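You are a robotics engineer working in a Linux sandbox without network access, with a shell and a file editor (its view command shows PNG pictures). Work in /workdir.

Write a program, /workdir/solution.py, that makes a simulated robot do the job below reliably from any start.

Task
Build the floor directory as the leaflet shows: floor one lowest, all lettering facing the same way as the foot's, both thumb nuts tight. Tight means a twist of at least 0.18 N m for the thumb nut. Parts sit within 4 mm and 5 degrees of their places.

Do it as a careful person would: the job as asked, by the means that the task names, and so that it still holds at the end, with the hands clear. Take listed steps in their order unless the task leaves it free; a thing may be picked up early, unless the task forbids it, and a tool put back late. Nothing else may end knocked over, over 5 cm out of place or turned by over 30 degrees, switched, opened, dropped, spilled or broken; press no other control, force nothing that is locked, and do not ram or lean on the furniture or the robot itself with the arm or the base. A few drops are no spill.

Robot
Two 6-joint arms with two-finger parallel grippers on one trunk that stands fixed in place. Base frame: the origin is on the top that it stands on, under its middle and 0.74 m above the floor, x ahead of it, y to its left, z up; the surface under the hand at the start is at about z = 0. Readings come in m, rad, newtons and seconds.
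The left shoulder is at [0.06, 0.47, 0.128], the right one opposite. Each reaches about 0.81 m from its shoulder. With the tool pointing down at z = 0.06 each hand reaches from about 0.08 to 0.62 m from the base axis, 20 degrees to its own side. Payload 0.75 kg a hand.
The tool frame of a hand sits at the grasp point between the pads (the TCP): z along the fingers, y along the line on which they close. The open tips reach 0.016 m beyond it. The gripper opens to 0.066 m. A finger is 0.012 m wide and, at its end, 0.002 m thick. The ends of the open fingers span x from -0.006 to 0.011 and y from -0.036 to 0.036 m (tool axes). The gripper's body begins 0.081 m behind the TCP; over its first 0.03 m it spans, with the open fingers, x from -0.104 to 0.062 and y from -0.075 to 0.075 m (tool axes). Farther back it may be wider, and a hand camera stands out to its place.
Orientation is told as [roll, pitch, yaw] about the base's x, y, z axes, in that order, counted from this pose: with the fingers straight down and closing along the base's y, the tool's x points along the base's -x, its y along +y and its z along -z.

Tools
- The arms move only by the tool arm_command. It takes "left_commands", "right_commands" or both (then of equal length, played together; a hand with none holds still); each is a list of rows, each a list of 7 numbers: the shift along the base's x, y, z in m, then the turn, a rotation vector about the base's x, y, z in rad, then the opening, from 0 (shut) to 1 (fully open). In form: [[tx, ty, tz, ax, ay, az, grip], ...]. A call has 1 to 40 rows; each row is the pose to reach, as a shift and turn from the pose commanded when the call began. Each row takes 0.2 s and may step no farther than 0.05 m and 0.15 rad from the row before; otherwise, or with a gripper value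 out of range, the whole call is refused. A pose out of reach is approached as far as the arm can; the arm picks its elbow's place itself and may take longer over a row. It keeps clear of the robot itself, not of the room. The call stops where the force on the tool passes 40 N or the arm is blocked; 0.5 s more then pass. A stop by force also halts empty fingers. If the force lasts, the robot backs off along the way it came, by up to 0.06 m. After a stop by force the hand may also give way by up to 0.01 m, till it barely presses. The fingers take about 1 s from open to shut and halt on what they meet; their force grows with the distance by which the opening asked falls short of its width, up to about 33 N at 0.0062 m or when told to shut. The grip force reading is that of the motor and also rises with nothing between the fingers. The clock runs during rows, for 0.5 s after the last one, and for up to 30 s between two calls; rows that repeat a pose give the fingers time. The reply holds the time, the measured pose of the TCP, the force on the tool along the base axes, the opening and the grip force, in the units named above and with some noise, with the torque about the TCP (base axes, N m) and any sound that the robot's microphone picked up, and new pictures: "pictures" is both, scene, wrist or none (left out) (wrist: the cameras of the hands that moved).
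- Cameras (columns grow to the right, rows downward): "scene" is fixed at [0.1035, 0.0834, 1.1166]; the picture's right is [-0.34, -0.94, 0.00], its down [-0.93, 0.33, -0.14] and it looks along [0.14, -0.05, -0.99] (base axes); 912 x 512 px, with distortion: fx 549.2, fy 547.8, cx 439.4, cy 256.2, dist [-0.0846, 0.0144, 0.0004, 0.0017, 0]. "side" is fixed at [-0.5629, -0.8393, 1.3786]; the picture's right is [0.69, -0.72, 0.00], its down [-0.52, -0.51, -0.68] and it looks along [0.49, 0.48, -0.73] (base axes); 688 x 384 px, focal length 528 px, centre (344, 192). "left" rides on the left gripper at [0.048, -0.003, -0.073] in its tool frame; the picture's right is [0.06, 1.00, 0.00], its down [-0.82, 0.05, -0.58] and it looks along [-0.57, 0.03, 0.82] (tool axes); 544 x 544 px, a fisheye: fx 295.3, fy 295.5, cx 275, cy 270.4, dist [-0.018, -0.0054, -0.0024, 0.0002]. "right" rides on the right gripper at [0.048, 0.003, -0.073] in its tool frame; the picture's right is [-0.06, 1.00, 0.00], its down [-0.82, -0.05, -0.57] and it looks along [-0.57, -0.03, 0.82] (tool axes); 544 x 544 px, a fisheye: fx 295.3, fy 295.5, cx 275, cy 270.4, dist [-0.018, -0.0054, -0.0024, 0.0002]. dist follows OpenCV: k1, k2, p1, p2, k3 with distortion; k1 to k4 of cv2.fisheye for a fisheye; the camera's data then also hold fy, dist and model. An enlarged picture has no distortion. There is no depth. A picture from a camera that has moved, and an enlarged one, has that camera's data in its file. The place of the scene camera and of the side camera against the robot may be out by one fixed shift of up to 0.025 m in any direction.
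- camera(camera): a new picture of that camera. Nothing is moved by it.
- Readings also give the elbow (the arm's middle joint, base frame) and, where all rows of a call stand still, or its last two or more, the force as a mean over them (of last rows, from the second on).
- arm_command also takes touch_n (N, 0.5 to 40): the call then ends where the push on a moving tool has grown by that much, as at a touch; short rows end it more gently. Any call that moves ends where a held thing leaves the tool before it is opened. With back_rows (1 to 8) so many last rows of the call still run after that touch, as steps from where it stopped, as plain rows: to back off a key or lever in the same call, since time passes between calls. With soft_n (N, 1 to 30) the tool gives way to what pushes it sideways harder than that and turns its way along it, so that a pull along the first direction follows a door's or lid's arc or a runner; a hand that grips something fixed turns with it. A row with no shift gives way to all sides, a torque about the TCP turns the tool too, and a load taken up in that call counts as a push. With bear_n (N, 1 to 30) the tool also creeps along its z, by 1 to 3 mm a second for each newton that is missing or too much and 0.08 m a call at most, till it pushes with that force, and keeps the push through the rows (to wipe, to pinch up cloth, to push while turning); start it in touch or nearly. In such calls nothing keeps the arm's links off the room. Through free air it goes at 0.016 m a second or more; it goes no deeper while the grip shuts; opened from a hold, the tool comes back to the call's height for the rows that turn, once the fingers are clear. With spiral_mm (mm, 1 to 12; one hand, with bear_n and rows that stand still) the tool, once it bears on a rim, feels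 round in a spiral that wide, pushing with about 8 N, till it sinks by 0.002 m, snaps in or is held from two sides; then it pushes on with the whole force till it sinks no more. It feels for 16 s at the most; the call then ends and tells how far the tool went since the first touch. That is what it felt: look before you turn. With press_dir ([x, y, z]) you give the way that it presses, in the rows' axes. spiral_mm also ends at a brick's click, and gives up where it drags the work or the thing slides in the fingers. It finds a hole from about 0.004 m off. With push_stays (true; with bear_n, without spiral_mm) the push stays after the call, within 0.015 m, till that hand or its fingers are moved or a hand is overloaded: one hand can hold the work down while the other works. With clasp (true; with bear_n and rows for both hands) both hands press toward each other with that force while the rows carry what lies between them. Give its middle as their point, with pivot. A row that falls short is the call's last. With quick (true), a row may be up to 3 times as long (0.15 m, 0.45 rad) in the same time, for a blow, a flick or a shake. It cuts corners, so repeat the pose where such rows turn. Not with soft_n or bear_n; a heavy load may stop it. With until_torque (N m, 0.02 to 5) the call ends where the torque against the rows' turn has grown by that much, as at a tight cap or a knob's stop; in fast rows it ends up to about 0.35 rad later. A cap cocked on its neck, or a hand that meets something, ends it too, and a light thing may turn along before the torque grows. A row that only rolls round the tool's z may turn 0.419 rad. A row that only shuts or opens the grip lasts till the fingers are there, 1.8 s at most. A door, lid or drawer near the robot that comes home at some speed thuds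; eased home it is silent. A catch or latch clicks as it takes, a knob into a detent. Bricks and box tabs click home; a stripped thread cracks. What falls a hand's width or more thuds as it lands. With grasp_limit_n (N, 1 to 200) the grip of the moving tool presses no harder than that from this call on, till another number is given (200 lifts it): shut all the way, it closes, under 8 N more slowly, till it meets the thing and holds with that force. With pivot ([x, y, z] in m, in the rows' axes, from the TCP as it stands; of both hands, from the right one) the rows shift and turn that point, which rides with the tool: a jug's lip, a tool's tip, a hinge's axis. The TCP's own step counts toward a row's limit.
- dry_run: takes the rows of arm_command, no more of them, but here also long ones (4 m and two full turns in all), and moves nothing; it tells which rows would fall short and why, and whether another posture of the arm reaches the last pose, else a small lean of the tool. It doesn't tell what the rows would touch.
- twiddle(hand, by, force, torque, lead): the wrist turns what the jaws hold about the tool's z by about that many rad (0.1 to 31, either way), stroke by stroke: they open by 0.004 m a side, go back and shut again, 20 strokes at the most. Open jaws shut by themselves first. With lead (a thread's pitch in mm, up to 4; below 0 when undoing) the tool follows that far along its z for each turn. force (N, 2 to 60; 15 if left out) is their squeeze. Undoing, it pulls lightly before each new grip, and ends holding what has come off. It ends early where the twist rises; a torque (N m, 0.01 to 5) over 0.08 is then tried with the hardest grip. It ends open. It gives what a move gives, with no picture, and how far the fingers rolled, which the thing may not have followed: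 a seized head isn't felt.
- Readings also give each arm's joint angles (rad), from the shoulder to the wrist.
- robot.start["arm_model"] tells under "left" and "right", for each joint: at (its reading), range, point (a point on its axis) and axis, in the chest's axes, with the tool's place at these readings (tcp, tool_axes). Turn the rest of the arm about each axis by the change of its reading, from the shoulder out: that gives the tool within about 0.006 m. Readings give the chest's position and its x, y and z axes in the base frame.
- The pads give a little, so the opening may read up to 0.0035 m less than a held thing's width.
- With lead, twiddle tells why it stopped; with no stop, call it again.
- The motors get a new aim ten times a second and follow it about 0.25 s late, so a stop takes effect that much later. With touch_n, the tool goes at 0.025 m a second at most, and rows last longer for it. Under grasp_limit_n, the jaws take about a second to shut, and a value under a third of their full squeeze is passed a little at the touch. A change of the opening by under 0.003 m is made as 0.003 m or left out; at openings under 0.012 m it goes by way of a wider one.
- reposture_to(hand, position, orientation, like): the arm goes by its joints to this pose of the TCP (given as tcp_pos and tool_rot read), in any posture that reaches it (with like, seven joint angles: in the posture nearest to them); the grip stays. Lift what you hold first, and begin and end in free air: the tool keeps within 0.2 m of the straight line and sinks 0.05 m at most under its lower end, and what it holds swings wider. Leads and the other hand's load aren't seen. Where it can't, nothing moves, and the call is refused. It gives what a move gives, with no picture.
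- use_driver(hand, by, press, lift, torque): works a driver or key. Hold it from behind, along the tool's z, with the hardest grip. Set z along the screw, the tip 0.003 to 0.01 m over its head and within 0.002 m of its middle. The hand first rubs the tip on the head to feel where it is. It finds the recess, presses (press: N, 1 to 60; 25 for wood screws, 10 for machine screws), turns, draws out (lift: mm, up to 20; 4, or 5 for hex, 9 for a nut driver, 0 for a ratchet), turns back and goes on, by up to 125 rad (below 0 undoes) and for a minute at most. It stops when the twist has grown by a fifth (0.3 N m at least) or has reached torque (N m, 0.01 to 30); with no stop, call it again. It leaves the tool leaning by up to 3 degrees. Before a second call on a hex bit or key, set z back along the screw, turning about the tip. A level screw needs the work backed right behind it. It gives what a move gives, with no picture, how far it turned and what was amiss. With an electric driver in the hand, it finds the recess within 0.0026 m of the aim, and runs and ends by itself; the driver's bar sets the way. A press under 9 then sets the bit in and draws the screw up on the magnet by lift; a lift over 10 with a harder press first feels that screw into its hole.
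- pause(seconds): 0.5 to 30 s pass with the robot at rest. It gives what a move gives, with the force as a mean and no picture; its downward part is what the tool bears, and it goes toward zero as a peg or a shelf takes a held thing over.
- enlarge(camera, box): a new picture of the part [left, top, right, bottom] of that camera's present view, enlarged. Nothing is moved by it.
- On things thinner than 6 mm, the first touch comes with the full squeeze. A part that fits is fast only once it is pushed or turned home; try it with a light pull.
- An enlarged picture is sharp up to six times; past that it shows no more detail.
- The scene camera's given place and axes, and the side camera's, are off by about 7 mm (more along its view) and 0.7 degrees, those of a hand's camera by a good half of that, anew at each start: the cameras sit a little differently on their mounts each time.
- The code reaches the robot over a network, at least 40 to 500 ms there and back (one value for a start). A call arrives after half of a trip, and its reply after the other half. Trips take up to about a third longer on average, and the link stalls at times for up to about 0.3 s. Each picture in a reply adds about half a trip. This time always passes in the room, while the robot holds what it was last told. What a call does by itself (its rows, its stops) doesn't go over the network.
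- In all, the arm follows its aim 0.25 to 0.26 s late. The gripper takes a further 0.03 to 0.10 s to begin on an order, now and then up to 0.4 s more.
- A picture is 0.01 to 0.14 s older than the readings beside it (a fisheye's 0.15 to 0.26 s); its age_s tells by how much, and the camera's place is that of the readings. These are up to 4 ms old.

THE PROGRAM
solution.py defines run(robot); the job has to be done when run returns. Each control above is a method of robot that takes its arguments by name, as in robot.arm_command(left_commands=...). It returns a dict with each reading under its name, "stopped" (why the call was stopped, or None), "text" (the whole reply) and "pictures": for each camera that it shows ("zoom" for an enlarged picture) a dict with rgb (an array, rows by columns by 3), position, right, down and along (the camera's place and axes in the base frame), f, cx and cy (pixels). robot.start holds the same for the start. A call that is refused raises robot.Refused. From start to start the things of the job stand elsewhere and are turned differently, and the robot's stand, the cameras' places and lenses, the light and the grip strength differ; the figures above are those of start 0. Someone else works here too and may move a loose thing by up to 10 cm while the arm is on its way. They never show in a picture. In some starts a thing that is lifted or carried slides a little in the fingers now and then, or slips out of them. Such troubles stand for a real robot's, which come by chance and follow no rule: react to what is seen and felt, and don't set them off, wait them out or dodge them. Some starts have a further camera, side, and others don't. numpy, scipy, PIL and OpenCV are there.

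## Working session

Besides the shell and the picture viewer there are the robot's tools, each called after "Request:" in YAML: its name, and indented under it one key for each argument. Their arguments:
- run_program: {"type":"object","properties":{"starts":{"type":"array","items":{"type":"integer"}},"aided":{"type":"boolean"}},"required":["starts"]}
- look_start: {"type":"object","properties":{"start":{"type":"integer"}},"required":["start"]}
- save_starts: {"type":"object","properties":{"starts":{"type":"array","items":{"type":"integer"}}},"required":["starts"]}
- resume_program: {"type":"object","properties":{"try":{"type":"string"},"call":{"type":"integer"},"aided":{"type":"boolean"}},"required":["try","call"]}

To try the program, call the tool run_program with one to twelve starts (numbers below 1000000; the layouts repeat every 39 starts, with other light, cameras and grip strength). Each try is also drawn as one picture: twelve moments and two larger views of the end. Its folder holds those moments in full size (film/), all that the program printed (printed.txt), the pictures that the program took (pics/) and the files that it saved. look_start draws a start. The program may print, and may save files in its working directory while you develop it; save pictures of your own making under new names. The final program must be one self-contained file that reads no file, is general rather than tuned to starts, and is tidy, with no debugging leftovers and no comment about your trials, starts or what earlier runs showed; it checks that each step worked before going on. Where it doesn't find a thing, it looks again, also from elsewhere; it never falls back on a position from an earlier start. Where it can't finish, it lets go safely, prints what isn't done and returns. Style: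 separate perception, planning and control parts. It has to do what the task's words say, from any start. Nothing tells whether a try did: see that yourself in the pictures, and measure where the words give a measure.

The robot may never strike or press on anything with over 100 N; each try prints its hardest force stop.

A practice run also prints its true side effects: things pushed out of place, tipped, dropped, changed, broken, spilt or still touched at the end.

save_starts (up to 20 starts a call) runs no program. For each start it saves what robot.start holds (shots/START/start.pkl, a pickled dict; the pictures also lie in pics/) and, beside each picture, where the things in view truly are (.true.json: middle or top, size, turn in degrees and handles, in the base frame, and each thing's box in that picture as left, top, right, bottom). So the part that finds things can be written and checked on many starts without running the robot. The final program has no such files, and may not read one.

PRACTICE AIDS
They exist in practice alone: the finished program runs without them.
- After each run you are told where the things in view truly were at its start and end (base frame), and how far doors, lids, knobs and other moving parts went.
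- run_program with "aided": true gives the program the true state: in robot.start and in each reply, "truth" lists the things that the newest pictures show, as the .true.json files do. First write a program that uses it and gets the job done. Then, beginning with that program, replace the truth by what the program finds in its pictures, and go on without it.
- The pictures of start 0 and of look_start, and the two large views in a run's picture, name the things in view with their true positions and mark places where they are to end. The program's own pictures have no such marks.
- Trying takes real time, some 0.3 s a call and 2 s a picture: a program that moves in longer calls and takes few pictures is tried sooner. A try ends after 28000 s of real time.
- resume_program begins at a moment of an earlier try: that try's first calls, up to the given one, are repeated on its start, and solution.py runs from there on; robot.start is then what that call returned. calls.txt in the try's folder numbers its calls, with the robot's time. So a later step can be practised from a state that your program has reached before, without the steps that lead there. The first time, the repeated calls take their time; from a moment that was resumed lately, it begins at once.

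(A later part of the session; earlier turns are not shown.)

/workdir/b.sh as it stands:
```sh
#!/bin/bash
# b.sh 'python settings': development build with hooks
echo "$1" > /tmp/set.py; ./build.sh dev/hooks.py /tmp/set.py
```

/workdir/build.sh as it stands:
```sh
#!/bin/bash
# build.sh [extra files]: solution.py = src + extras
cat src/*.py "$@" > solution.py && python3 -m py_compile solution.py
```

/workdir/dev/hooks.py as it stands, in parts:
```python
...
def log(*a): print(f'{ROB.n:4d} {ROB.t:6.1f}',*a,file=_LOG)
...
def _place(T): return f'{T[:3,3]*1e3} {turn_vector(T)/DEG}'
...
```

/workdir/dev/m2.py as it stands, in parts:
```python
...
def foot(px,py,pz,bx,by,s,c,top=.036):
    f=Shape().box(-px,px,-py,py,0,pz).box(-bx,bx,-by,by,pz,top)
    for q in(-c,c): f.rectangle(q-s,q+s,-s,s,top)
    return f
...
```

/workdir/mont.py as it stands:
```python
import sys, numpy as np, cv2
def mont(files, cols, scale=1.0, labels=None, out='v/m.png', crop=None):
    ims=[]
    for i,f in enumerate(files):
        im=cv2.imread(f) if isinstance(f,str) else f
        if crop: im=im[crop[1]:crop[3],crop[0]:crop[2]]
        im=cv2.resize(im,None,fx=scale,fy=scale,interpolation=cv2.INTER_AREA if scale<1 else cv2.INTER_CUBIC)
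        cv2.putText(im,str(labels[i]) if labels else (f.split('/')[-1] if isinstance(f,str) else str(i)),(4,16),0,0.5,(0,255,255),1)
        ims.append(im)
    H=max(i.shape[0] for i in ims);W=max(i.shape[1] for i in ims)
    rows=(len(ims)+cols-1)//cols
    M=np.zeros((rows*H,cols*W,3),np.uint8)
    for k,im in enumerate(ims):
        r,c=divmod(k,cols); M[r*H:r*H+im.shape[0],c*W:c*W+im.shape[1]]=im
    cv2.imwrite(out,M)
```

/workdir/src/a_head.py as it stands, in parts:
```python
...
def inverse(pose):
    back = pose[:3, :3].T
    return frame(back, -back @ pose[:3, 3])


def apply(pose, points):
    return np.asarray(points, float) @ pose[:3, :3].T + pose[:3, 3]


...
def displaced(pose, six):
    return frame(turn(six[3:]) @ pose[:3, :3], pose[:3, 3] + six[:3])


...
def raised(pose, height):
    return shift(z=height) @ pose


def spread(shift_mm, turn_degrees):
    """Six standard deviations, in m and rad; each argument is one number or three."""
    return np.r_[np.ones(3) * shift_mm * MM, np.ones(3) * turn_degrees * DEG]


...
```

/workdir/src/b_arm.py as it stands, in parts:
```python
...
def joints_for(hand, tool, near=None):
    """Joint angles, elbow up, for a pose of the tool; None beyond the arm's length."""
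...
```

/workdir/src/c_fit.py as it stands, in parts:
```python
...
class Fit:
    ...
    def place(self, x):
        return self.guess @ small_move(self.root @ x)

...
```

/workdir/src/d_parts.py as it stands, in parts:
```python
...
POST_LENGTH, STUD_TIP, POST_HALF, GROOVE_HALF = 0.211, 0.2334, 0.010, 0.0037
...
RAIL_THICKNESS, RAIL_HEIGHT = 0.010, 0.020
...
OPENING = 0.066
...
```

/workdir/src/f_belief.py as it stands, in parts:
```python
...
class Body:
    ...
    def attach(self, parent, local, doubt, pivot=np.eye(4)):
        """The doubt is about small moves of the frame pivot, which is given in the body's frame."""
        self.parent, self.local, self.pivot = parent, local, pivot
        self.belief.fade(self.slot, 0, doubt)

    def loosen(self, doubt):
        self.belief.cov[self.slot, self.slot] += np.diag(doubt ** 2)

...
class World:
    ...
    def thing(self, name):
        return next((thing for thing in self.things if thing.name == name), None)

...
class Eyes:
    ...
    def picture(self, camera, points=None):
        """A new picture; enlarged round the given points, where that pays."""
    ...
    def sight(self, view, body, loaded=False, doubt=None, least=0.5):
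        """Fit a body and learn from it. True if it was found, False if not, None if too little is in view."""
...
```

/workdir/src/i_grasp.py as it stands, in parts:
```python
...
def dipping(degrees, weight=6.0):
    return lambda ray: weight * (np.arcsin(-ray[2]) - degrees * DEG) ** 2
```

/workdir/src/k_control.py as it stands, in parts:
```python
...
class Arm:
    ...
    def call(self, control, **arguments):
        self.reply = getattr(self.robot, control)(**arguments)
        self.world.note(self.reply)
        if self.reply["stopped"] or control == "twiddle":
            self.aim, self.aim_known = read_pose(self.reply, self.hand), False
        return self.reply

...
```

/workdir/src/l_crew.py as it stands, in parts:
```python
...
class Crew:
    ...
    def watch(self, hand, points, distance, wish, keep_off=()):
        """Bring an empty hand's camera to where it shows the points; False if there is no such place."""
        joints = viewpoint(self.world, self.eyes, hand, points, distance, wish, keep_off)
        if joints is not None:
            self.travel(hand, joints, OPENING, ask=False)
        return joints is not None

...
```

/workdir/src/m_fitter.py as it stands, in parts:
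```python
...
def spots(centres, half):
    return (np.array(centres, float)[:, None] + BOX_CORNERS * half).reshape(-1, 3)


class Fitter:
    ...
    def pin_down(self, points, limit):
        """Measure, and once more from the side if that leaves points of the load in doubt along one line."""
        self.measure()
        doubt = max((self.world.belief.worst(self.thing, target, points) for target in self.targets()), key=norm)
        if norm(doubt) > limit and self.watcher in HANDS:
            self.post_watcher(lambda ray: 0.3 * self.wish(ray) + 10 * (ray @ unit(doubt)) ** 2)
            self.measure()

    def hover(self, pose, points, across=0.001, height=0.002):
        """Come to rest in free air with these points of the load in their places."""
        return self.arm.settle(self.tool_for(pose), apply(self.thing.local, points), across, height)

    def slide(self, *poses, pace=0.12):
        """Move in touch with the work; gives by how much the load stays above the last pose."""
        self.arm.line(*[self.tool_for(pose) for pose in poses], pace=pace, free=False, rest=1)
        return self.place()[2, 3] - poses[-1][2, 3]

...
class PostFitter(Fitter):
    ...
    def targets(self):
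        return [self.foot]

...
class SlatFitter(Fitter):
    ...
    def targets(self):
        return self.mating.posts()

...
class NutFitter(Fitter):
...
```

```bash
cd /workdir && cut -c1-170 runs/015_start2/log.txt | sed 's/  */ /g' | grep -v CHECK; head -24 runs/015_start2/printed.txt | grep -v "^left\|chest"; tail -16 runs/015_start2/calls.txt | tr '\n' ';'; python3 -c "
from mont import mont
import glob
F=sorted(glob.glob('runs/015_start2/o_*'))[-9:]
mont(F,3,.8,None,'v/a.png')"
```

```text
 418 725.0 RESUMED /workdir/runs/014_start2/ck_0418_724.9.pkl 725.0
 418 725.0 STEP first nut
 418 725.0 CLOSE_ON right first nut pad[ 0. 3.5 11. ] z[0.0, 0.0, -1.0] x[0.0, 1.0, 0.0]
 420 734.6 travel right [163.3 -30.8 83. ] err [-1.2 -0.2 0. ]
 421 734.6 fit right first nut n= 57 m=0.96 |x|=1.3 [ 0.7 -1.2 0.7] [-0. -0. -0.1]
 423 736.7 fit right first nut n= 74 m=0.99 |x|=0.7 [0.4 0.2 0.5] [-0. 0. -0.1]
 426 741.2 held pad[ 0. 3.9 10.2] z[0.0, 0.0, -1.0] x[0.0, 1.0, 0.0] gap 25.0
 428 743.3 fit right first nut n= 64 m=0.94 |x|=0.4 [ 0.1 -0.3 -0.2] [-0.4 0. 0. ]
 428 743.3 BROUGHT ('right', (1, np.float64(2.0943951023931953)))
 429 749.4 travel right [ 333.2 -173. 280.4] err [ 0.8 -1. -1.3]
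 430 752.2 travel left [338.4 -76.7 305.7] err [-1.4 -0.1 0.1]
 431 752.2 fit right rail n=328 m=0.91 |x|=1.2 [-1.4 0. 0.4] [0.3 0. 0. ]
 431 752.2 fit right first post n= 20 m=0.75 |x|=0.1 [-0. -0.1 -0. ] [ 0. -0. 0.]
 431 752.2 fit right first nut n= 66 m=0.92 |x|=0.3 [ 0.1 -0.1 -0.2] [-0. 0.2 0. ]
 432 752.2 fit left rail n=371 m=0.96 |x|=1.7 [ 0.3 -0.7 0. ] [ 0.6 0.1 -0.3]
 432 752.2 fit left first post n= 22 m=0.86 |x|=0.5 [-0.2 0.2 -0.4] [-0. -0. -0.]
 432 752.2 fit left first nut n= 74 m=0.96 |x|=1.3 [0. 1.4 1.1] [-0.3 0.1 -0.1]
 432 752.2 measured [105.6 -1. 259.9] [ -0.3 -0.4 119.8] sd [ 0.5 0.6 0.4 13.6 13.3 12.9] pad[-0.1 3.6 9.6] z[0.01, 0.01, -1.0] x[0.0, 1.0, 0.0]
 433 754.5 hover True [-0.2 0.2 0.4] F [ 9.3 11.2 6.9]
 434 754.5 fit right rail n=327 m=0.93 |x|=0.4 [-0.2 0.1 0.2] [ 0.1 -0.1 0. ]
 434 754.5 fit right first post n= 19 m=0.74 |x|=0.3 [ 0.1 -0.1 -0. ] [0. 0. 0.]
 434 754.5 fit right first nut n= 66 m=0.92 |x|=0.4 [ 0.1 -0.2 -0.3] [0.1 0. 0. ]
 435 754.5 fit left rail n=371 m=0.98 |x|=0.9 [-0.2 -0. 0.1] [ 0.3 0.1 -0. ]
 435 754.5 fit left first post n= 19 m=0.68 |x|=0.9 [-0.4 0.1 -1.1] [-0. 0. -0.]
 435 754.5 fit left first nut n= 71 m=0.87 |x|=1.1 [-0. 0.8 0.1] [-0. 0.2 -0. ]
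 435 754.5 measured [107.8 -0.4 248.3] [ 0.1 -0. 119.8] sd [ 0.4 0.6 0.4 10.6 10.5 12.8] pad[-0.1 3.6 9.6] z[0.01, 0.01, -1.0] x[0.0, 1.0, 0.0]
 435 754.5 worst rail [ 0. -0.4 -0.2]
 435 754.5 worst first post [ 0.1 -0.6 -0.2]
 436 758.4 travel left [258.3 -95. 277.3] err [1.2 0.6 1.5]
 437 758.4 fit right rail n=327 m=0.95 |x|=0.5 [-0.1 0.1 0.1] [-0.1 -0.1 -0.1]
 437 758.4 fit right first post n= 19 m=0.84 |x|=0.2 [ 0. -0.1 -0. ] [0. 0. 0.]
 437 758.4 fit right first nut n= 66 m=0.94 |x|=0.5 [ 0.1 -0.2 -0.2] [ 0.1 -0. 0. ]
 438 758.4 fit left rail n=365 m=0.98 |x|=1.1 [ 0.4 -0.8 0.7] [-0.2 0. 0. ]
 438 758.4 fit left first post n=153 m=0.99 |x|=1.0 [-0.3 0.1 0.2] [ 0.2 0.1 -0. ]
 438 758.4 fit left first nut n= 48 m=0.92 |x|=1.0 [ 0.4 0.2 -0.4] [ 0. -0.3 0. ]
 438 758.4 measured [108.2 -0.4 248.2] [ 0.4 -0.1 119.8] sd [ 0.4 0.5 0.3 9.6 8.5 12.8] pad[-0.1 3.7 9.7] z[0.01, 0.01, -1.0] x[0.0, 1.0, 0.0]
 440 762.1 hover True [0.2 0.3 0.6] F [1.4 0.9 4.6]
 441 763.5 slide [0.5 0.1 0.3] [-0.1 -0.1 0.2] F [4.7 3.6 5.8]
 442 763.5 fit left rail n=382 m=0.96 |x|=1.1 [-0.4 -0.1 0.2] [-0.3 0.1 -0.1]
 442 763.5 fit left first post n= 78 m=0.77 |x|=0.4 [0.2 0.3 0.2] [-0. 0. -0.]
 442 763.5 fit left first nut n=139 m=0.92 |x|=0.6 [-0.1 1. 0.5] [-0. -0.4 -0. ]
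 442 763.5 joints [ 0.8 0.1 1.3 -0. 1.7 1.9] place [108.5 0.1 237.7] [ -0.2 0.1 120.2] gap 25.0
 443 796.2 STOP twiddle the force on the tool changed by as much as was asked; the commanded pose is now the measured one time_s: 796.2 | left_tcp_pos: [0.2556, -0.0926,
 444 796.2 fit left rail n=389 m=0.97 |x|=1.2 [-0.5 -0. 0.2] [-0.3 0.1 -0.1]
 444 796.2 fit left first post n=117 m=0.70 |x|=1.1 [-0.6 0.2 -0.3] [-0.1 -0.1 0.1]
 444 796.2 fit left first nut n= 0 m=0.00 |x|=0.0 [0. 0. 0.] [0. 0. 0.]
 444 796.2 joints [ 0.8 0.2 1.1 -0. 1.9 2.6] place [110. -1.3 281.6] [-0. 0.2 77.7] gap 65.9
 445 801.1 STOP twiddle the jaws are shut, and hold nothing time_s: 801.1 | left_tcp_pos: [0.2556, -0.0925, 0.2827] | left_tool_rot: [-0.084, -1.157, -0.721] | left_ft_f
 446 801.1 fit left rail n=382 m=0.98 |x|=0.9 [-0.3 -0. 0.1] [-0.3 0.1 -0.1]
 446 801.1 fit left first post n=117 m=0.70 |x|=0.9 [-0.6 0.2 -0.4] [-0. -0. 0.1]
 446 801.1 fit left first nut n= 0 m=0.00 |x|=0.0 [0. 0. 0.] [0. 0. 0.]
 446 801.1 joints [ 0.8 0.2 1.1 -0. 1.9 2.6] place [109.9 -1.4 282. ] [ 0.1 0.1 77.5] gap 0.0
 447 803.6 STOP twiddle the jaws are shut, and hold nothing time_s: 803.6 | left_tcp_pos: [0.2554, -0.0925, 0.2825] | left_tool_rot: [-0.082, -1.157, -0.723] | left_ft_f
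 448 803.6 fit left rail n=387 m=0.97 |x|=1.0 [-0.3 -0.1 0.1] [-0.3 0.1 -0.1]
 448 803.6 fit left first post n=114 m=0.70 |x|=0.9 [-0.6 0.3 -0.4] [-0. -0. 0.1]
 448 803.6 fit left first nut n= 0 m=0.00 |x|=0.0 [0. 0. 0.] [0. 0. 0.]
 448 803.6 joints [ 0.8 0.2 1.1 -0. 1.9 2.6] place [109.9 -1.4 282.2] [ 0.2 0. 77.5] gap 0.0
 449 806.1 STOP twiddle the jaws are shut, and hold nothing time_s: 806.1 | left_tcp_pos: [0.2553, -0.0925, 0.2824] | left_tool_rot: [-0.08, -1.157, -0.722] | left_ft_fo
 450 806.1 fit left rail n=382 m=0.97 |x|=0.9 [-0.3 -0.1 0.1] [-0.3 0.1 -0.1]
 450 806.1 fit left first post n=116 m=0.69 |x|=0.9 [-0.6 0.2 -0.5] [-0. -0. 0.1]
 450 806.1 fit left first nut n= 0 m=0.00 |x|=0.0 [0. 0. 0.] [0. 0. 0.]
 450 806.1 joints [ 0.8 0.2 1.1 -0. 1.9 2.6] place [109.8 -1.4 282.2] [ 0.2 0. 77.5] gap 0.0
 453 809.5 fit left foot n= 0 m=0.00 |x|=0.0 [0. 0. 0.] [0. 0. 0.]
 453 809.5 fit left first nut n= 42 m=0.31 |x|=1.3 [-0.5 -0.3 1.2] [ 0. -0. -0.5]
 453 809.5 END real 544
time_s: 796.2
right_tcp_pos: [0.3306, -0.1854, 0.3051]
right_tool_rot: [-0.004, -0.019, -1.817]
right_ft_force: [-6.0, -7.4, -9.7]
right_wrist_torque: [0.14, -0.21, 0.01]
right_finger_gap: 0.0659
right_grip_force: 0.0
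right_joint angles: [0.813, 0.173, 0.0, 1.087, -0.007, 1.897, 2.628]
right_elbow: [0.1359, -0.39, 0.4131]
stopped: the force on the tool changed by as much as was asked; the commanded pose is now the measured one
fingers rolled: 0.698
strokes: 1 {'stopped': 'the force on the tool changed by as much as was asked; the commanded pose is now the measured one', 'time_s': 796.2, 'fingers rolled': 0.698, 'strokes': 1}
time_s: 801.1
438 759.0 s enlarge;439 760.7 s arm_command;440 762.1 s arm_command;441 763.5 s arm_command;442 763.7 s enlarge;443 796.2 s twiddle;444 796.3 s enlarge;445 801.1 s twiddle;446 801.2 s enlarge;447 803.6 s twiddle;448 803.7 s enlarge;449 806.1 s twiddle;450 806.2 s enlarge;451 808.3 s arm_command;452 809.5 s arm_command;453 809.6 s camera;
```

View /workdir/v/a.png

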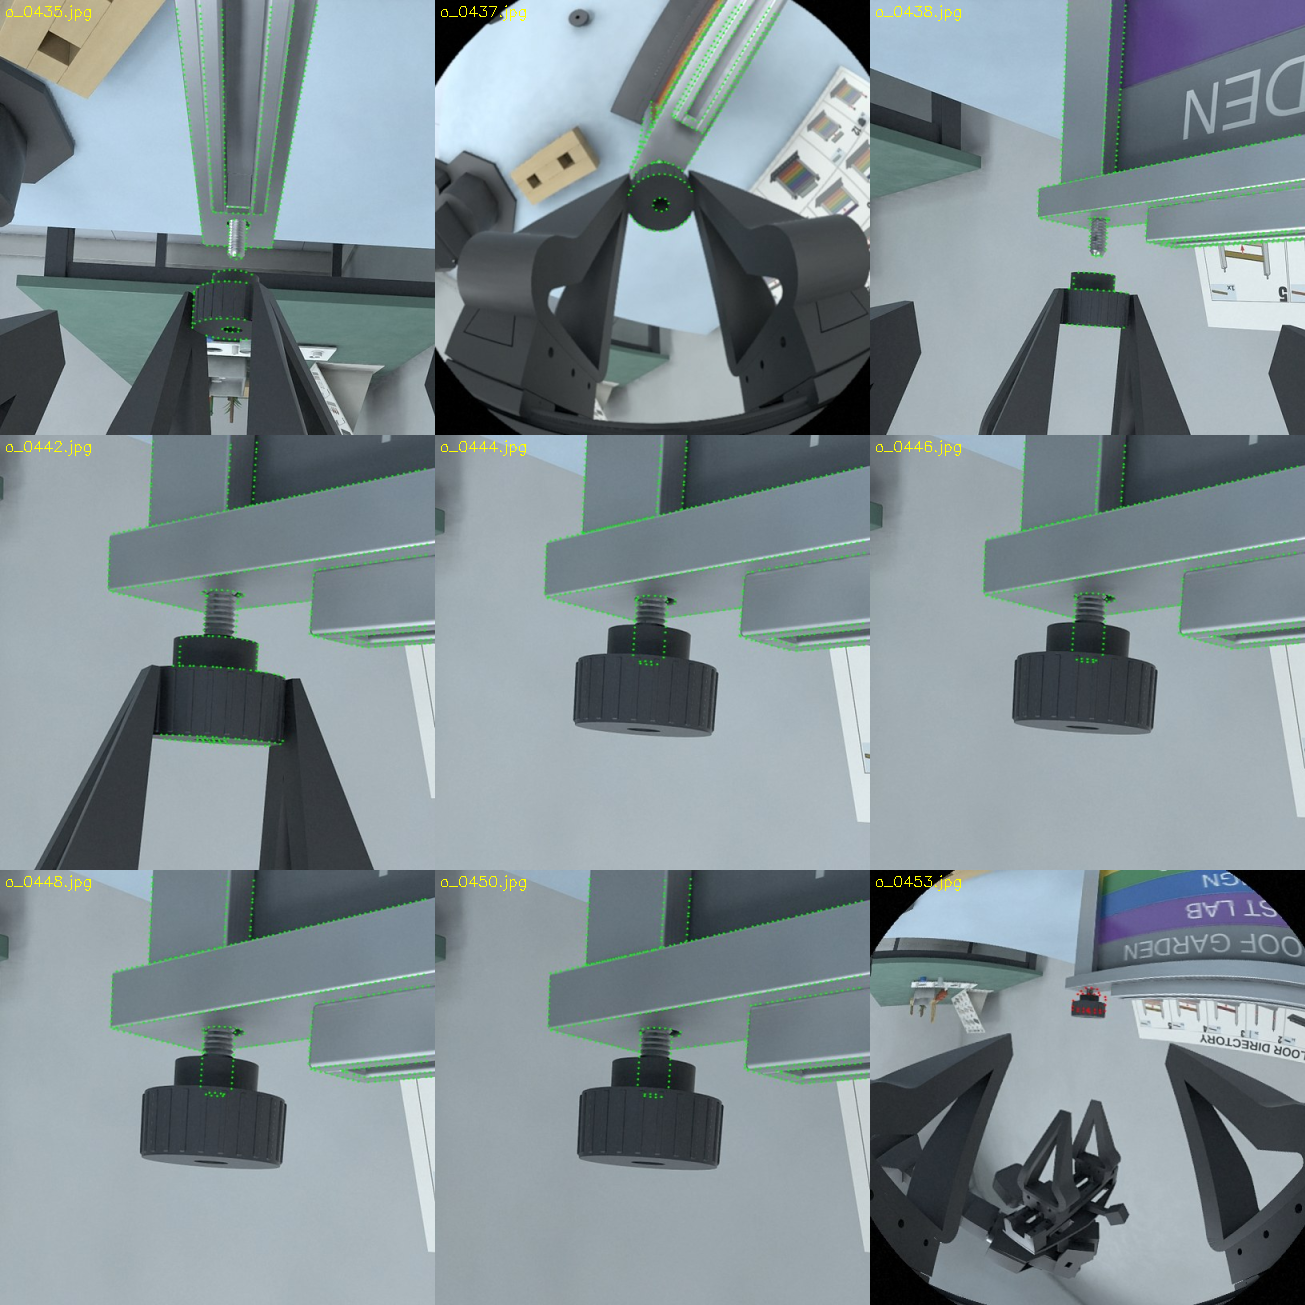

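```bash
cd /workdir && cat > exp/n2.py <<'E'
UNTIL="first nut"
def _att(self):
    tip, mouth = STUD_TIP - POST_LENGTH - RAIL_THICKNESS, [np.zeros(3)]
    self.hover(raised(self.seat, tip + 0.006), mouth)
    self.pin_down(mouth, 0.0006)
    self.hover(raised(self.seat, tip + 0.002), mouth, 0.0006, 0.0015)
    self.slide(raised(self.seat, tip - 0.004))
    self.slide(raised(self.seat, 0.005))
    arm=self.arm; crew=self.crew; w=self.world; rob=arm.robot
    self.thing.attach(self.foot,inverse(self.foot.pose)@self.thing.pose,spread(.5,.5))
    t=arm.tool.pose; q=arm.limb.joints
    keep=[np.r_[q[:5],a] for a in np.arange(-3,3,.5)]
    crew.watch(self.watcher,apply(self.foot.pose,self.sights),.2,dipping(10),keep)
    def snap():
        self.thing.loosen(spread((.5,.5,1.5),.3)); v=crew.eyes.picture(self.watcher,apply(self.foot.pose,spots(self.sights,.012)))
        for t in self.targets()+[self.thing]: crew.eyes.sight(v,t)
        log('NUT',_place(self.place()),[ (x['centre'],x['yaw']) for x in ROB.truth or [] if x['name']=='thumb nut' and x['centre'][2]>.1])
    def st(tag):
        r=arm.reply; h=self.hand; a6=joints_for(h,arm.aim,arm.limb.read)[5]
        log(f'{tag} aim6 {a6:.3f} q6 {arm.limb.read[5]:.3f} lag {a6-arm.limb.read[5]:.3f} T',r[h+'_wrist_torque'],'gap',r[h+'_finger_gap'],'grip',r[h+'_grip_force'],'tcp',r[h+'_tcp_pos'])
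    def roll(by,step=.3,down=0,rest=1,**k):
        while abs(by)>1e-6:
            b=np.clip(by,-2.8,2.8); n=int(np.ceil(abs(b)/step)); d=down*b/(2*np.pi); ax=arm.aim[:3,2]
            rows=[np.r_[ax*d*i/n,ax*b*i/n,arm.opening/OPENING].tolist() for i in list(range(1,n+1))+[n]*rest]
            arm.aim=displaced(arm.aim,np.array(rows[-1][:6])); by-=b
            arm.call('arm_command',**{self.hand+'_commands':rows},**k); st('roll')
    def grip(o,lim):
        arm.opening=o; arm.call('arm_command',**{self.hand+'_commands':[[0,0,0,0,0,0,o/OPENING]]*2},grasp_limit_n=lim); st('grip')
    snap(); grip(0,8); roll(2.6-arm.limb.read[5]); snap()
    for k in range(9):
        grip(.036,200); roll(-5.2,.41,rest=0); grip(0,8); roll(5.2,.35,.001); snap()
    grip(.036,200); roll(-3,.41); grip(0,200)
    for k in range(14):
        roll(.04,rest=2)
        if abs(arm.reply[self.hand+'_wrist_torque'][2])>.6: break
    snap()
    return True
NutFitter.attempt=_att
E
./b.sh "$(cat exp/n2.py)"
```

```text
(no output)
```

Request:
resume_program:
  try: "runs/014_start2"
  call: 418
  aided: true

```text
start 2: the program ran to its end; ended at 910 s after 113 calls; force stops 0; side effects: none; picture: runs/016_start2/film.png
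truly, at the start (base frame, m): grooved post middle [0.243, -0.298, 0.123], turned 142.0 degrees; grooved post middle [0.2, -0.353, 0.123], turned -128.0 degrees; top rail middle [0.43, -0.309, 0.01], turned 82.0 degrees; floor slat middle [0.28, 0.247, 0.019], turned -88.0 degrees; floor slat middle [0.19, 0.244, 0.019], turned -88.0 degrees; floor slat middle [0.34, 0.249, 0.019], turned -88.0 degrees; floor slat middle [0.22, 0.245, 0.019], turned -88.0 degrees; floor slat middle [0.16, 0.243, 0.019], turned -88.0 degrees; floor slat middle [0.31, 0.248, 0.019], turned -88.0 degrees; floor slat middle [0.25, 0.246, 0.019], turned -88.0 degrees; welcome plate middle [0.37, 0.25, 0.029], turned -88.0 degrees; thumb nut middle [0.174, -0.094, 0.009], turned 55.0 degrees; thumb nut middle [0.16, -0.034, 0.009], turned -13.0 degrees; sign foot middle [0.33, -0.07, 0.018], turned -90.0 degrees; slat holder middle [0.265, 0.246, 0.007], turned -88.0 degrees; post holder middle [0.221, -0.326, 0.015], turned -128.0 degrees
truly, at the end (base frame, m): grooved post middle [0.343, -0.18, 0.125], turned 93.0 degrees; grooved post middle [0.332, 0.036, 0.125], turned -87.0 degrees; top rail middle [0.337, -0.071, 0.23], turned -87.0 degrees; floor slat middle [0.338, -0.072, 0.049], turned -87.0 degrees; floor slat middle [0.338, -0.072, 0.075], turned -87.0 degrees; floor slat middle [0.338, -0.072, 0.101], turned -87.0 degrees; floor slat middle [0.338, -0.072, 0.127], turned -87.0 degrees; floor slat middle [0.337, -0.071, 0.153], turned -87.0 degrees; floor slat middle [0.337, -0.071, 0.179], turned -87.0 degrees; floor slat middle [0.338, -0.071, 0.205], turned -87.0 degrees; welcome plate middle [0.367, 0.251, 0.029], turned -88.0 degrees; thumb nut middle [0.174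, -0.094, 0.009], turned 55.0 degrees; thumb nut middle [0.343, -0.18, 0.238], turned 36.0 degrees; sign foot middle [0.338, -0.072, 0.018], turned -87.0 degrees; post holder middle [0.221, -0.326, 0.015], turned -128.0 degrees; leaflet middle [0.641, -0.14, 0.133], turned -95.0 degrees
first nut 531 910;
```

```bash
cd /workdir; cut -c1-170 runs/016_start2*/log.txt | sed 's/  */ /g' | grep -v "CHECK\| fit " | sed -n '/slide/,$p'
```

```text
 439 758.9 slide [-0.2 0.5 -0.4] [0.1 0.1 0. ] F [10.4 10.5 6.6]
 440 760.2 slide [ 0.1 -0.1 0.6] [0.1 0.1 0. ] F [9.6 9.7 6.7]
 441 763.1 travel left [256.5 -92. 276. ] err [-0.5 1. 3.2]
 442 763.1 NUT [107.7 -0.3 235.4] [ -0. 0. -30.] [([0.33, -0.179, 0.244], 47.0)]
 443 764.6 grip aim6 -1.771 q6 -1.773 lag 0.002 T [-0.01, 0.11, 0.0] gap 0.0254 grip 9.1 tcp [0.3332, -0.1843, 0.2583]
 444 767.5 roll aim6 1.029 q6 1.022 lag 0.007 T [-0.03, 0.12, 0.05] gap 0.0254 grip 8.6 tcp [0.3332, -0.1851, 0.2583]
 445 769.5 roll aim6 2.602 q6 2.595 lag 0.007 T [-0.15, 0.27, 0.05] gap 0.025 grip 8.7 tcp [0.3329, -0.1848, 0.2582]
 446 769.5 NUT [107.5 -0.5 234.8] [ 0.1 0.5 -30. ] [([0.33, -0.181, 0.244], 154.0)]
 447 771.6 grip aim6 2.602 q6 2.598 lag 0.005 T [0.12, -0.09, 0.0] gap 0.0363 grip 0.1 tcp [0.3327, -0.1848, 0.2583]
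 448 773.6 roll aim6 -0.198 q6 -0.183 lag -0.014 T [0.11, -0.07, -0.01] gap 0.0363 grip 0.1 tcp [0.3327, -0.1853, 0.2585]
 449 775.6 roll aim6 -2.598 q6 -2.594 lag -0.004 T [0.0, 0.0, -0.01] gap 0.0363 grip 0.2 tcp [0.3329, -0.185, 0.2588]
 450 777.2 grip aim6 -2.598 q6 -2.598 lag 0.000 T [0.05, 0.02, 0.0] gap 0.0265 grip 6.2 tcp [0.3329, -0.1852, 0.259]
 451 779.6 roll aim6 0.202 q6 0.199 lag 0.003 T [0.08, -0.01, 0.06] gap 0.0265 grip 6.2 tcp [0.3329, -0.1851, 0.2589]
 452 781.8 roll aim6 2.602 q6 2.595 lag 0.008 T [-0.1, 0.15, 0.07] gap 0.0265 grip 7.0 tcp [0.3326, -0.1851, 0.2588]
 453 781.8 NUT [107.7 -1.3 234. ] [ -0.1 0.3 -30. ] [([0.33, -0.18, 0.243], -141.0)]
 454 783.9 grip aim6 2.602 q6 2.597 lag 0.005 T [0.1, -0.1, 0.01] gap 0.0355 grip 0.1 tcp [0.3325, -0.1851, 0.2589]
 455 786.0 roll aim6 -0.198 q6 -0.187 lag -0.011 T [0.05, -0.13, -0.02] gap 0.0355 grip 0.1 tcp [0.3328, -0.1855, 0.259]
 456 787.8 roll aim6 -2.598 q6 -2.587 lag -0.011 T [-0.04, -0.04, 0.01] gap 0.0355 grip 0.1 tcp [0.3322, -0.1854, 0.2594]
 457 789.6 grip aim6 -2.598 q6 -2.593 lag -0.004 T [-0.09, 0.2, -0.03] gap 0.0246 grip 6.5 tcp [0.3323, -0.1855, 0.2595]
 458 792.0 roll aim6 0.202 q6 0.189 lag 0.013 T [0.0, -0.16, 0.03] gap 0.0246 grip 7.6 tcp [0.3326, -0.1853, 0.2596]
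 459 794.3 roll aim6 2.602 q6 2.598 lag 0.005 T [-0.26, 0.15, 0.01] gap 0.0246 grip 7.5 tcp [0.3326, -0.1849, 0.2593]
 460 794.3 NUT [106.9 -1.9 233.4] [ -0.4 0.1 -30. ] [([0.33, -0.18, 0.242], -78.0)]
 461 796.4 grip aim6 2.602 q6 2.598 lag 0.004 T [0.12, -0.06, 0.01] gap 0.0355 grip 0.1 tcp [0.3325, -0.1849, 0.2594]
 462 798.5 roll aim6 -0.198 q6 -0.189 lag -0.008 T [0.25, -0.13, 0.0] gap 0.0355 grip 0.1 tcp [0.3325, -0.1857, 0.2594]
 463 800.3 roll aim6 -2.598 q6 -2.586 lag -0.012 T [-0.11, 0.06, 0.0] gap 0.0355 grip 0.0 tcp [0.3323, -0.1859, 0.2597]
 464 802.1 grip aim6 -2.598 q6 -2.596 lag -0.002 T [-0.16, 0.19, 0.01] gap 0.0265 grip 7.3 tcp [0.3323, -0.1856, 0.2598]
 465 804.5 roll aim6 0.202 q6 0.196 lag 0.006 T [0.12, -0.14, 0.05] gap 0.0265 grip 7.1 tcp [0.3326, -0.1858, 0.2598]
 466 806.8 roll aim6 2.602 q6 2.594 lag 0.009 T [0.06, -0.02, 0.04] gap 0.0265 grip 7.2 tcp [0.3322, -0.1859, 0.2599]
 467 806.8 NUT [106.7 -2.5 232.7] [ -0.5 0.1 -30. ] [([0.33, -0.18, 0.241], -15.0)]
 468 808.4 grip aim6 2.602 q6 2.603 lag -0.001 T [0.09, -0.05, 0.03] gap 0.0355 grip 0.0 tcp [0.3321, -0.1859, 0.2599]
 469 810.5 roll aim6 -0.198 q6 -0.183 lag -0.015 T [-0.13, 0.09, -0.01] gap 0.0355 grip 0.0 tcp [0.3321, -0.1858, 0.2599]
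 470 812.3 roll aim6 -2.598 q6 -2.589 lag -0.009 T [-0.08, -0.01, -0.02] gap 0.0355 grip 0.0 tcp [0.3323, -0.1858, 0.259]
 471 814.1 grip aim6 -2.598 q6 -2.598 lag 0.000 T [-0.03, 0.09, -0.01] gap 0.0257 grip 7.1 tcp [0.3322, -0.186, 0.2589]
 472 816.5 roll aim6 0.202 q6 0.196 lag 0.006 T [-0.06, 0.05, 0.04] gap 0.025 grip 5.0 tcp [0.3324, -0.1861, 0.2589]
 473 818.8 roll aim6 2.602 q6 2.591 lag 0.012 T [-0.03, 0.03, 0.03] gap 0.0246 grip 5.2 tcp [0.3321, -0.1862, 0.2589]
 474 818.8 NUT [106.7 -2.8 231.8] [ -0.6 0.5 -30. ] [([0.33, -0.182, 0.241], 57.0)]
 475 820.4 grip aim6 2.602 q6 2.599 lag 0.004 T [0.06, -0.04, 0.04] gap 0.0359 grip 0.1 tcp [0.332, -0.1863, 0.2589]
 476 822.4 roll aim6 -0.198 q6 -0.188 lag -0.010 T [0.1, -0.18, -0.02] gap 0.0359 grip 0.0 tcp [0.3315, -0.1864, 0.259]
 477 824.2 roll aim6 -2.598 q6 -2.587 lag -0.010 T [0.13, -0.13, 0.01] gap 0.0359 grip 0.1 tcp [0.3319, -0.1863, 0.2591]
 478 825.9 grip aim6 -2.598 q6 -2.600 lag 0.003 T [-0.05, 0.06, 0.01] gap 0.0265 grip 7.1 tcp [0.3315, -0.1866, 0.2592]
 479 828.3 roll aim6 0.202 q6 0.198 lag 0.004 T [0.02, -0.01, 0.05] gap 0.0265 grip 6.8 tcp [0.332, -0.1862, 0.2592]
 480 830.5 roll aim6 2.602 q6 2.596 lag 0.006 T [-0.19, 0.14, 0.0] gap 0.0265 grip 6.6 tcp [0.3325, -0.1856, 0.2589]
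 481 830.5 NUT [106.2 -2.6 230.9] [ -0.6 0.1 -30. ] [([0.33, -0.179, 0.24], 120.0)]
 482 832.6 grip aim6 2.602 q6 2.596 lag 0.006 T [0.08, -0.07, 0.0] gap 0.0355 grip 0.1 tcp [0.3324, -0.1857, 0.259]
 483 834.6 roll aim6 -0.198 q6 -0.186 lag -0.012 T [0.12, -0.1, -0.02] gap 0.0355 grip 0.1 tcp [0.3318, -0.186, 0.259]
 484 836.7 roll aim6 -2.598 q6 -2.598 lag 0.000 T [-0.04, 0.03, -0.05] gap 0.0355 grip 0.0 tcp [0.3316, -0.1864, 0.2592]
 485 838.5 grip aim6 -2.598 q6 -2.598 lag 0.000 T [-0.1, 0.12, 0.01] gap 0.0257 grip 6.0 tcp [0.3316, -0.1865, 0.2592]
 486 840.9 roll aim6 0.202 q6 0.194 lag 0.008 T [-0.01, -0.14, 0.08] gap 0.0246 grip 6.5 tcp [0.3319, -0.1864, 0.2592]
 487 843.4 roll aim6 2.602 q6 2.596 lag 0.006 T [-0.17, 0.13, 0.03] gap 0.0246 grip 6.2 tcp [0.3319, -0.1864, 0.259]
 488 843.4 NUT [105.7 -3. 230.3] [ -0.6 0.6 -30. ] [([0.33, -0.181, 0.239], -168.0)]
 489 845.4 grip aim6 2.602 q6 2.598 lag 0.004 T [0.09, -0.02, 0.03] gap 0.0355 grip 0.1 tcp [0.332, -0.1862, 0.259]
 490 847.5 roll aim6 -0.198 q6 -0.183 lag -0.015 T [0.22, -0.1, 0.01] gap 0.0355 grip 0.1 tcp [0.332, -0.1863, 0.259]
 491 849.3 roll aim6 -2.598 q6 -2.583 lag -0.014 T [-0.15, 0.02, 0.02] gap 0.0355 grip 0.2 tcp [0.3321, -0.1862, 0.259]
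 492 851.1 grip aim6 -2.598 q6 -2.600 lag 0.002 T [0.19, -0.14, 0.0] gap 0.0265 grip 7.0 tcp [0.3322, -0.1859, 0.259]
 493 853.5 roll aim6 0.202 q6 0.199 lag 0.003 T [-0.05, -0.03, 0.03] gap 0.0257 grip 5.6 tcp [0.3317, -0.1861, 0.2587]
 494 855.7 STOP arm_command stopped in row 5 (right hand): the held thing left the tool; the commanded pose is now the measured one 
 494 855.7 roll aim6 1.830 q6 1.830 lag 0.000 T [-0.11, 0.02, 0.0] gap 0.0074 grip 2.4 tcp [0.3264, -0.1788, 0.2587]
 495 855.7 NUT [105.8 -3.3 229.6] [ -0.5 0.8 -30. ] [([0.334, -0.185, 0.239], 44.0)]
 496 857.6 grip aim6 1.830 q6 1.831 lag -0.000 T [0.15, -0.06, 0.04] gap 0.0363 grip 0.0 tcp [0.3269, -0.1793, 0.2587]
 497 859.6 roll aim6 -0.970 q6 -0.964 lag -0.005 T [0.02, -0.13, -0.02] gap 0.0363 grip 0.1 tcp [0.3273, -0.1836, 0.2609]
 498 861.4 roll aim6 2.914 q6 -3.055 lag 5.968 T [-0.16, 0.06, -0.06] gap 0.0363 grip 0.3 tcp [0.3281, -0.1803, 0.2605]
 499 863.3 grip aim6 2.914 q6 -3.060 lag 5.973 T [-0.09, 0.01, -0.06] gap 0.0265 grip 7.5 tcp [0.3294, -0.1817, 0.2601]
 500 865.9 STOP arm_command stopped in row 8 (right hand): the held thing left the tool; the commanded pose is now the measured one 
 500 865.9 roll aim6 -0.618 q6 -0.618 lag 0.000 T [0.15, -0.11, -0.02] gap 0.0 grip 5.9 tcp [0.3354, -0.1964, 0.2627]
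 501 868.2 roll aim6 1.782 q6 1.783 lag -0.001 T [0.07, -0.11, 0.09] gap 0.0 grip 6.1 tcp [0.3325, -0.1979, 0.2653]
 502 868.2 NUT [106.6 -3.8 228.9] [ -1.3 0.3 -30. ] [([0.336, -0.178, 0.239], 34.0)]
 503 870.9 grip aim6 1.782 q6 1.783 lag -0.001 T [-0.23, 0.13, -0.03] gap 0.0359 grip 0.1 tcp [0.3317, -0.2008, 0.2677]
 504 872.9 roll aim6 -1.018 q6 -1.000 lag -0.018 T [0.04, -0.13, -0.14] gap 0.0355 grip 0.2 tcp [0.3413, -0.201, 0.26]
 505 874.8 roll aim6 2.865 q6 -3.044 lag 5.909 T [0.26, -0.16, -0.1] gap 0.0355 grip 0.1 tcp [0.3395, -0.2001, 0.2668]
 506 877.4 grip aim6 2.865 q6 -3.058 lag 5.923 T [0.08, -0.04, 0.0] gap 0.0 grip 0.1 tcp [0.336, -0.1953, 0.2655]
 507 879.8 roll aim6 -0.618 q6 -0.259 lag -0.359 T [-0.06, -0.14, 0.02] gap 0.0 grip 0.2 tcp [0.3459, -0.2004, 0.2614]
 508 882.0 roll aim6 1.782 q6 2.144 lag -0.362 T [-0.18, 0.12, 0.0] gap 0.0 grip 0.0 tcp [0.333, -0.1954, 0.2639]
 509 882.0 NUT [106.6 -3.8 228.9] [ -1.3 0.3 -30. ] [([0.344, -0.18, 0.238], 36.0)]
 510 883.9 grip aim6 1.782 q6 2.145 lag -0.363 T [0.13, -0.08, -0.01] gap 0.0343 grip 0.1 tcp [0.3297, -0.1968, 0.2651]
 511 886.1 roll aim6 -1.018 q6 -0.646 lag -0.372 T [-0.01, -0.12, -0.15] gap 0.0363 grip 0.1 tcp [0.3384, -0.1969, 0.2576]
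 512 887.2 roll aim6 -1.218 q6 -0.839 lag -0.379 T [0.14, -0.15, -0.17] gap 0.0359 grip 0.1 tcp [0.3397, -0.1996, 0.258]
 513 888.6 grip aim6 -1.218 q6 -0.850 lag -0.368 T [0.01, -0.17, -0.06] gap 0.0 grip 21.1 tcp [0.3407, -0.2004, 0.2593]
 514 889.8 roll aim6 -1.178 q6 -0.819 lag -0.359 T [-0.26, 0.15, -0.03] gap 0.0 grip 20.9 tcp [0.3407, -0.2004, 0.2594]
 515 891.0 roll aim6 -1.138 q6 -0.780 lag -0.358 T [0.03, -0.24, 0.01] gap 0.0 grip 21.0 tcp [0.3398, -0.2003, 0.2598]
 516 892.3 roll aim6 -1.098 q6 -0.740 lag -0.358 T [-0.29, 0.13, -0.03] gap 0.0 grip 20.9 tcp [0.3398, -0.2001, 0.2599]
 517 893.5 roll aim6 -1.058 q6 -0.697 lag -0.361 T [0.07, -0.25, 0.03] gap 0.0 grip 21.0 tcp [0.3394, -0.2002, 0.2599]
 518 894.7 roll aim6 -1.018 q6 -0.657 lag -0.361 T [-0.16, 0.26, 0.02] gap 0.0 grip 21.2 tcp [0.3399, -0.2, 0.26]
 519 896.0 roll aim6 -0.978 q6 -0.622 lag -0.356 T [0.04, -0.2, 0.01] gap 0.0 grip 21.1 tcp [0.3397, -0.1999, 0.2601]
 520 897.3 roll aim6 -0.938 q6 -0.576 lag -0.362 T [-0.08, -0.16, 0.01] gap 0.0 grip 20.6 tcp [0.3395, -0.1998, 0.2602]
 521 898.5 roll aim6 -0.898 q6 -0.538 lag -0.360 T [-0.01, -0.18, 0.01] gap 0.0 grip 21.1 tcp [0.3393, -0.1997, 0.2602]
 522 899.7 roll aim6 -0.858 q6 -0.493 lag -0.365 T [0.1, -0.08, 0.04] gap 0.0 grip 20.6 tcp [0.3394, -0.1997, 0.2601]
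 523 900.9 roll aim6 -0.818 q6 -0.456 lag -0.362 T [0.15, -0.07, 0.03] gap 0.0 grip 21.0 tcp [0.3393, -0.1996, 0.2602]
 524 902.2 roll aim6 -0.778 q6 -0.418 lag -0.360 T [0.14, -0.11, 0.02] gap 0.0 grip 20.4 tcp [0.3391, -0.1995, 0.2604]
 525 903.4 roll aim6 -0.738 q6 -0.379 lag -0.359 T [0.1, -0.05, 0.04] gap 0.0 grip 21.3 tcp [0.3389, -0.1994, 0.2605]
 526 904.6 roll aim6 -0.698 q6 -0.338 lag -0.360 T [0.1, -0.04, 0.01] gap 0.0 grip 20.4 tcp [0.3385, -0.1991, 0.2606]
 527 905.8 roll aim6 -0.658 q6 -0.296 lag -0.362 T [0.01, -0.05, -0.01] gap 0.0 grip 21.3 tcp [0.3384, -0.199, 0.2607]
 528 905.8 NUT [105.8 -3.1 231.7] [ -0.9 0.5 -30. ] [([0.34, -0.178, 0.241], 36.0)]
 531 910.2 END real 283
```

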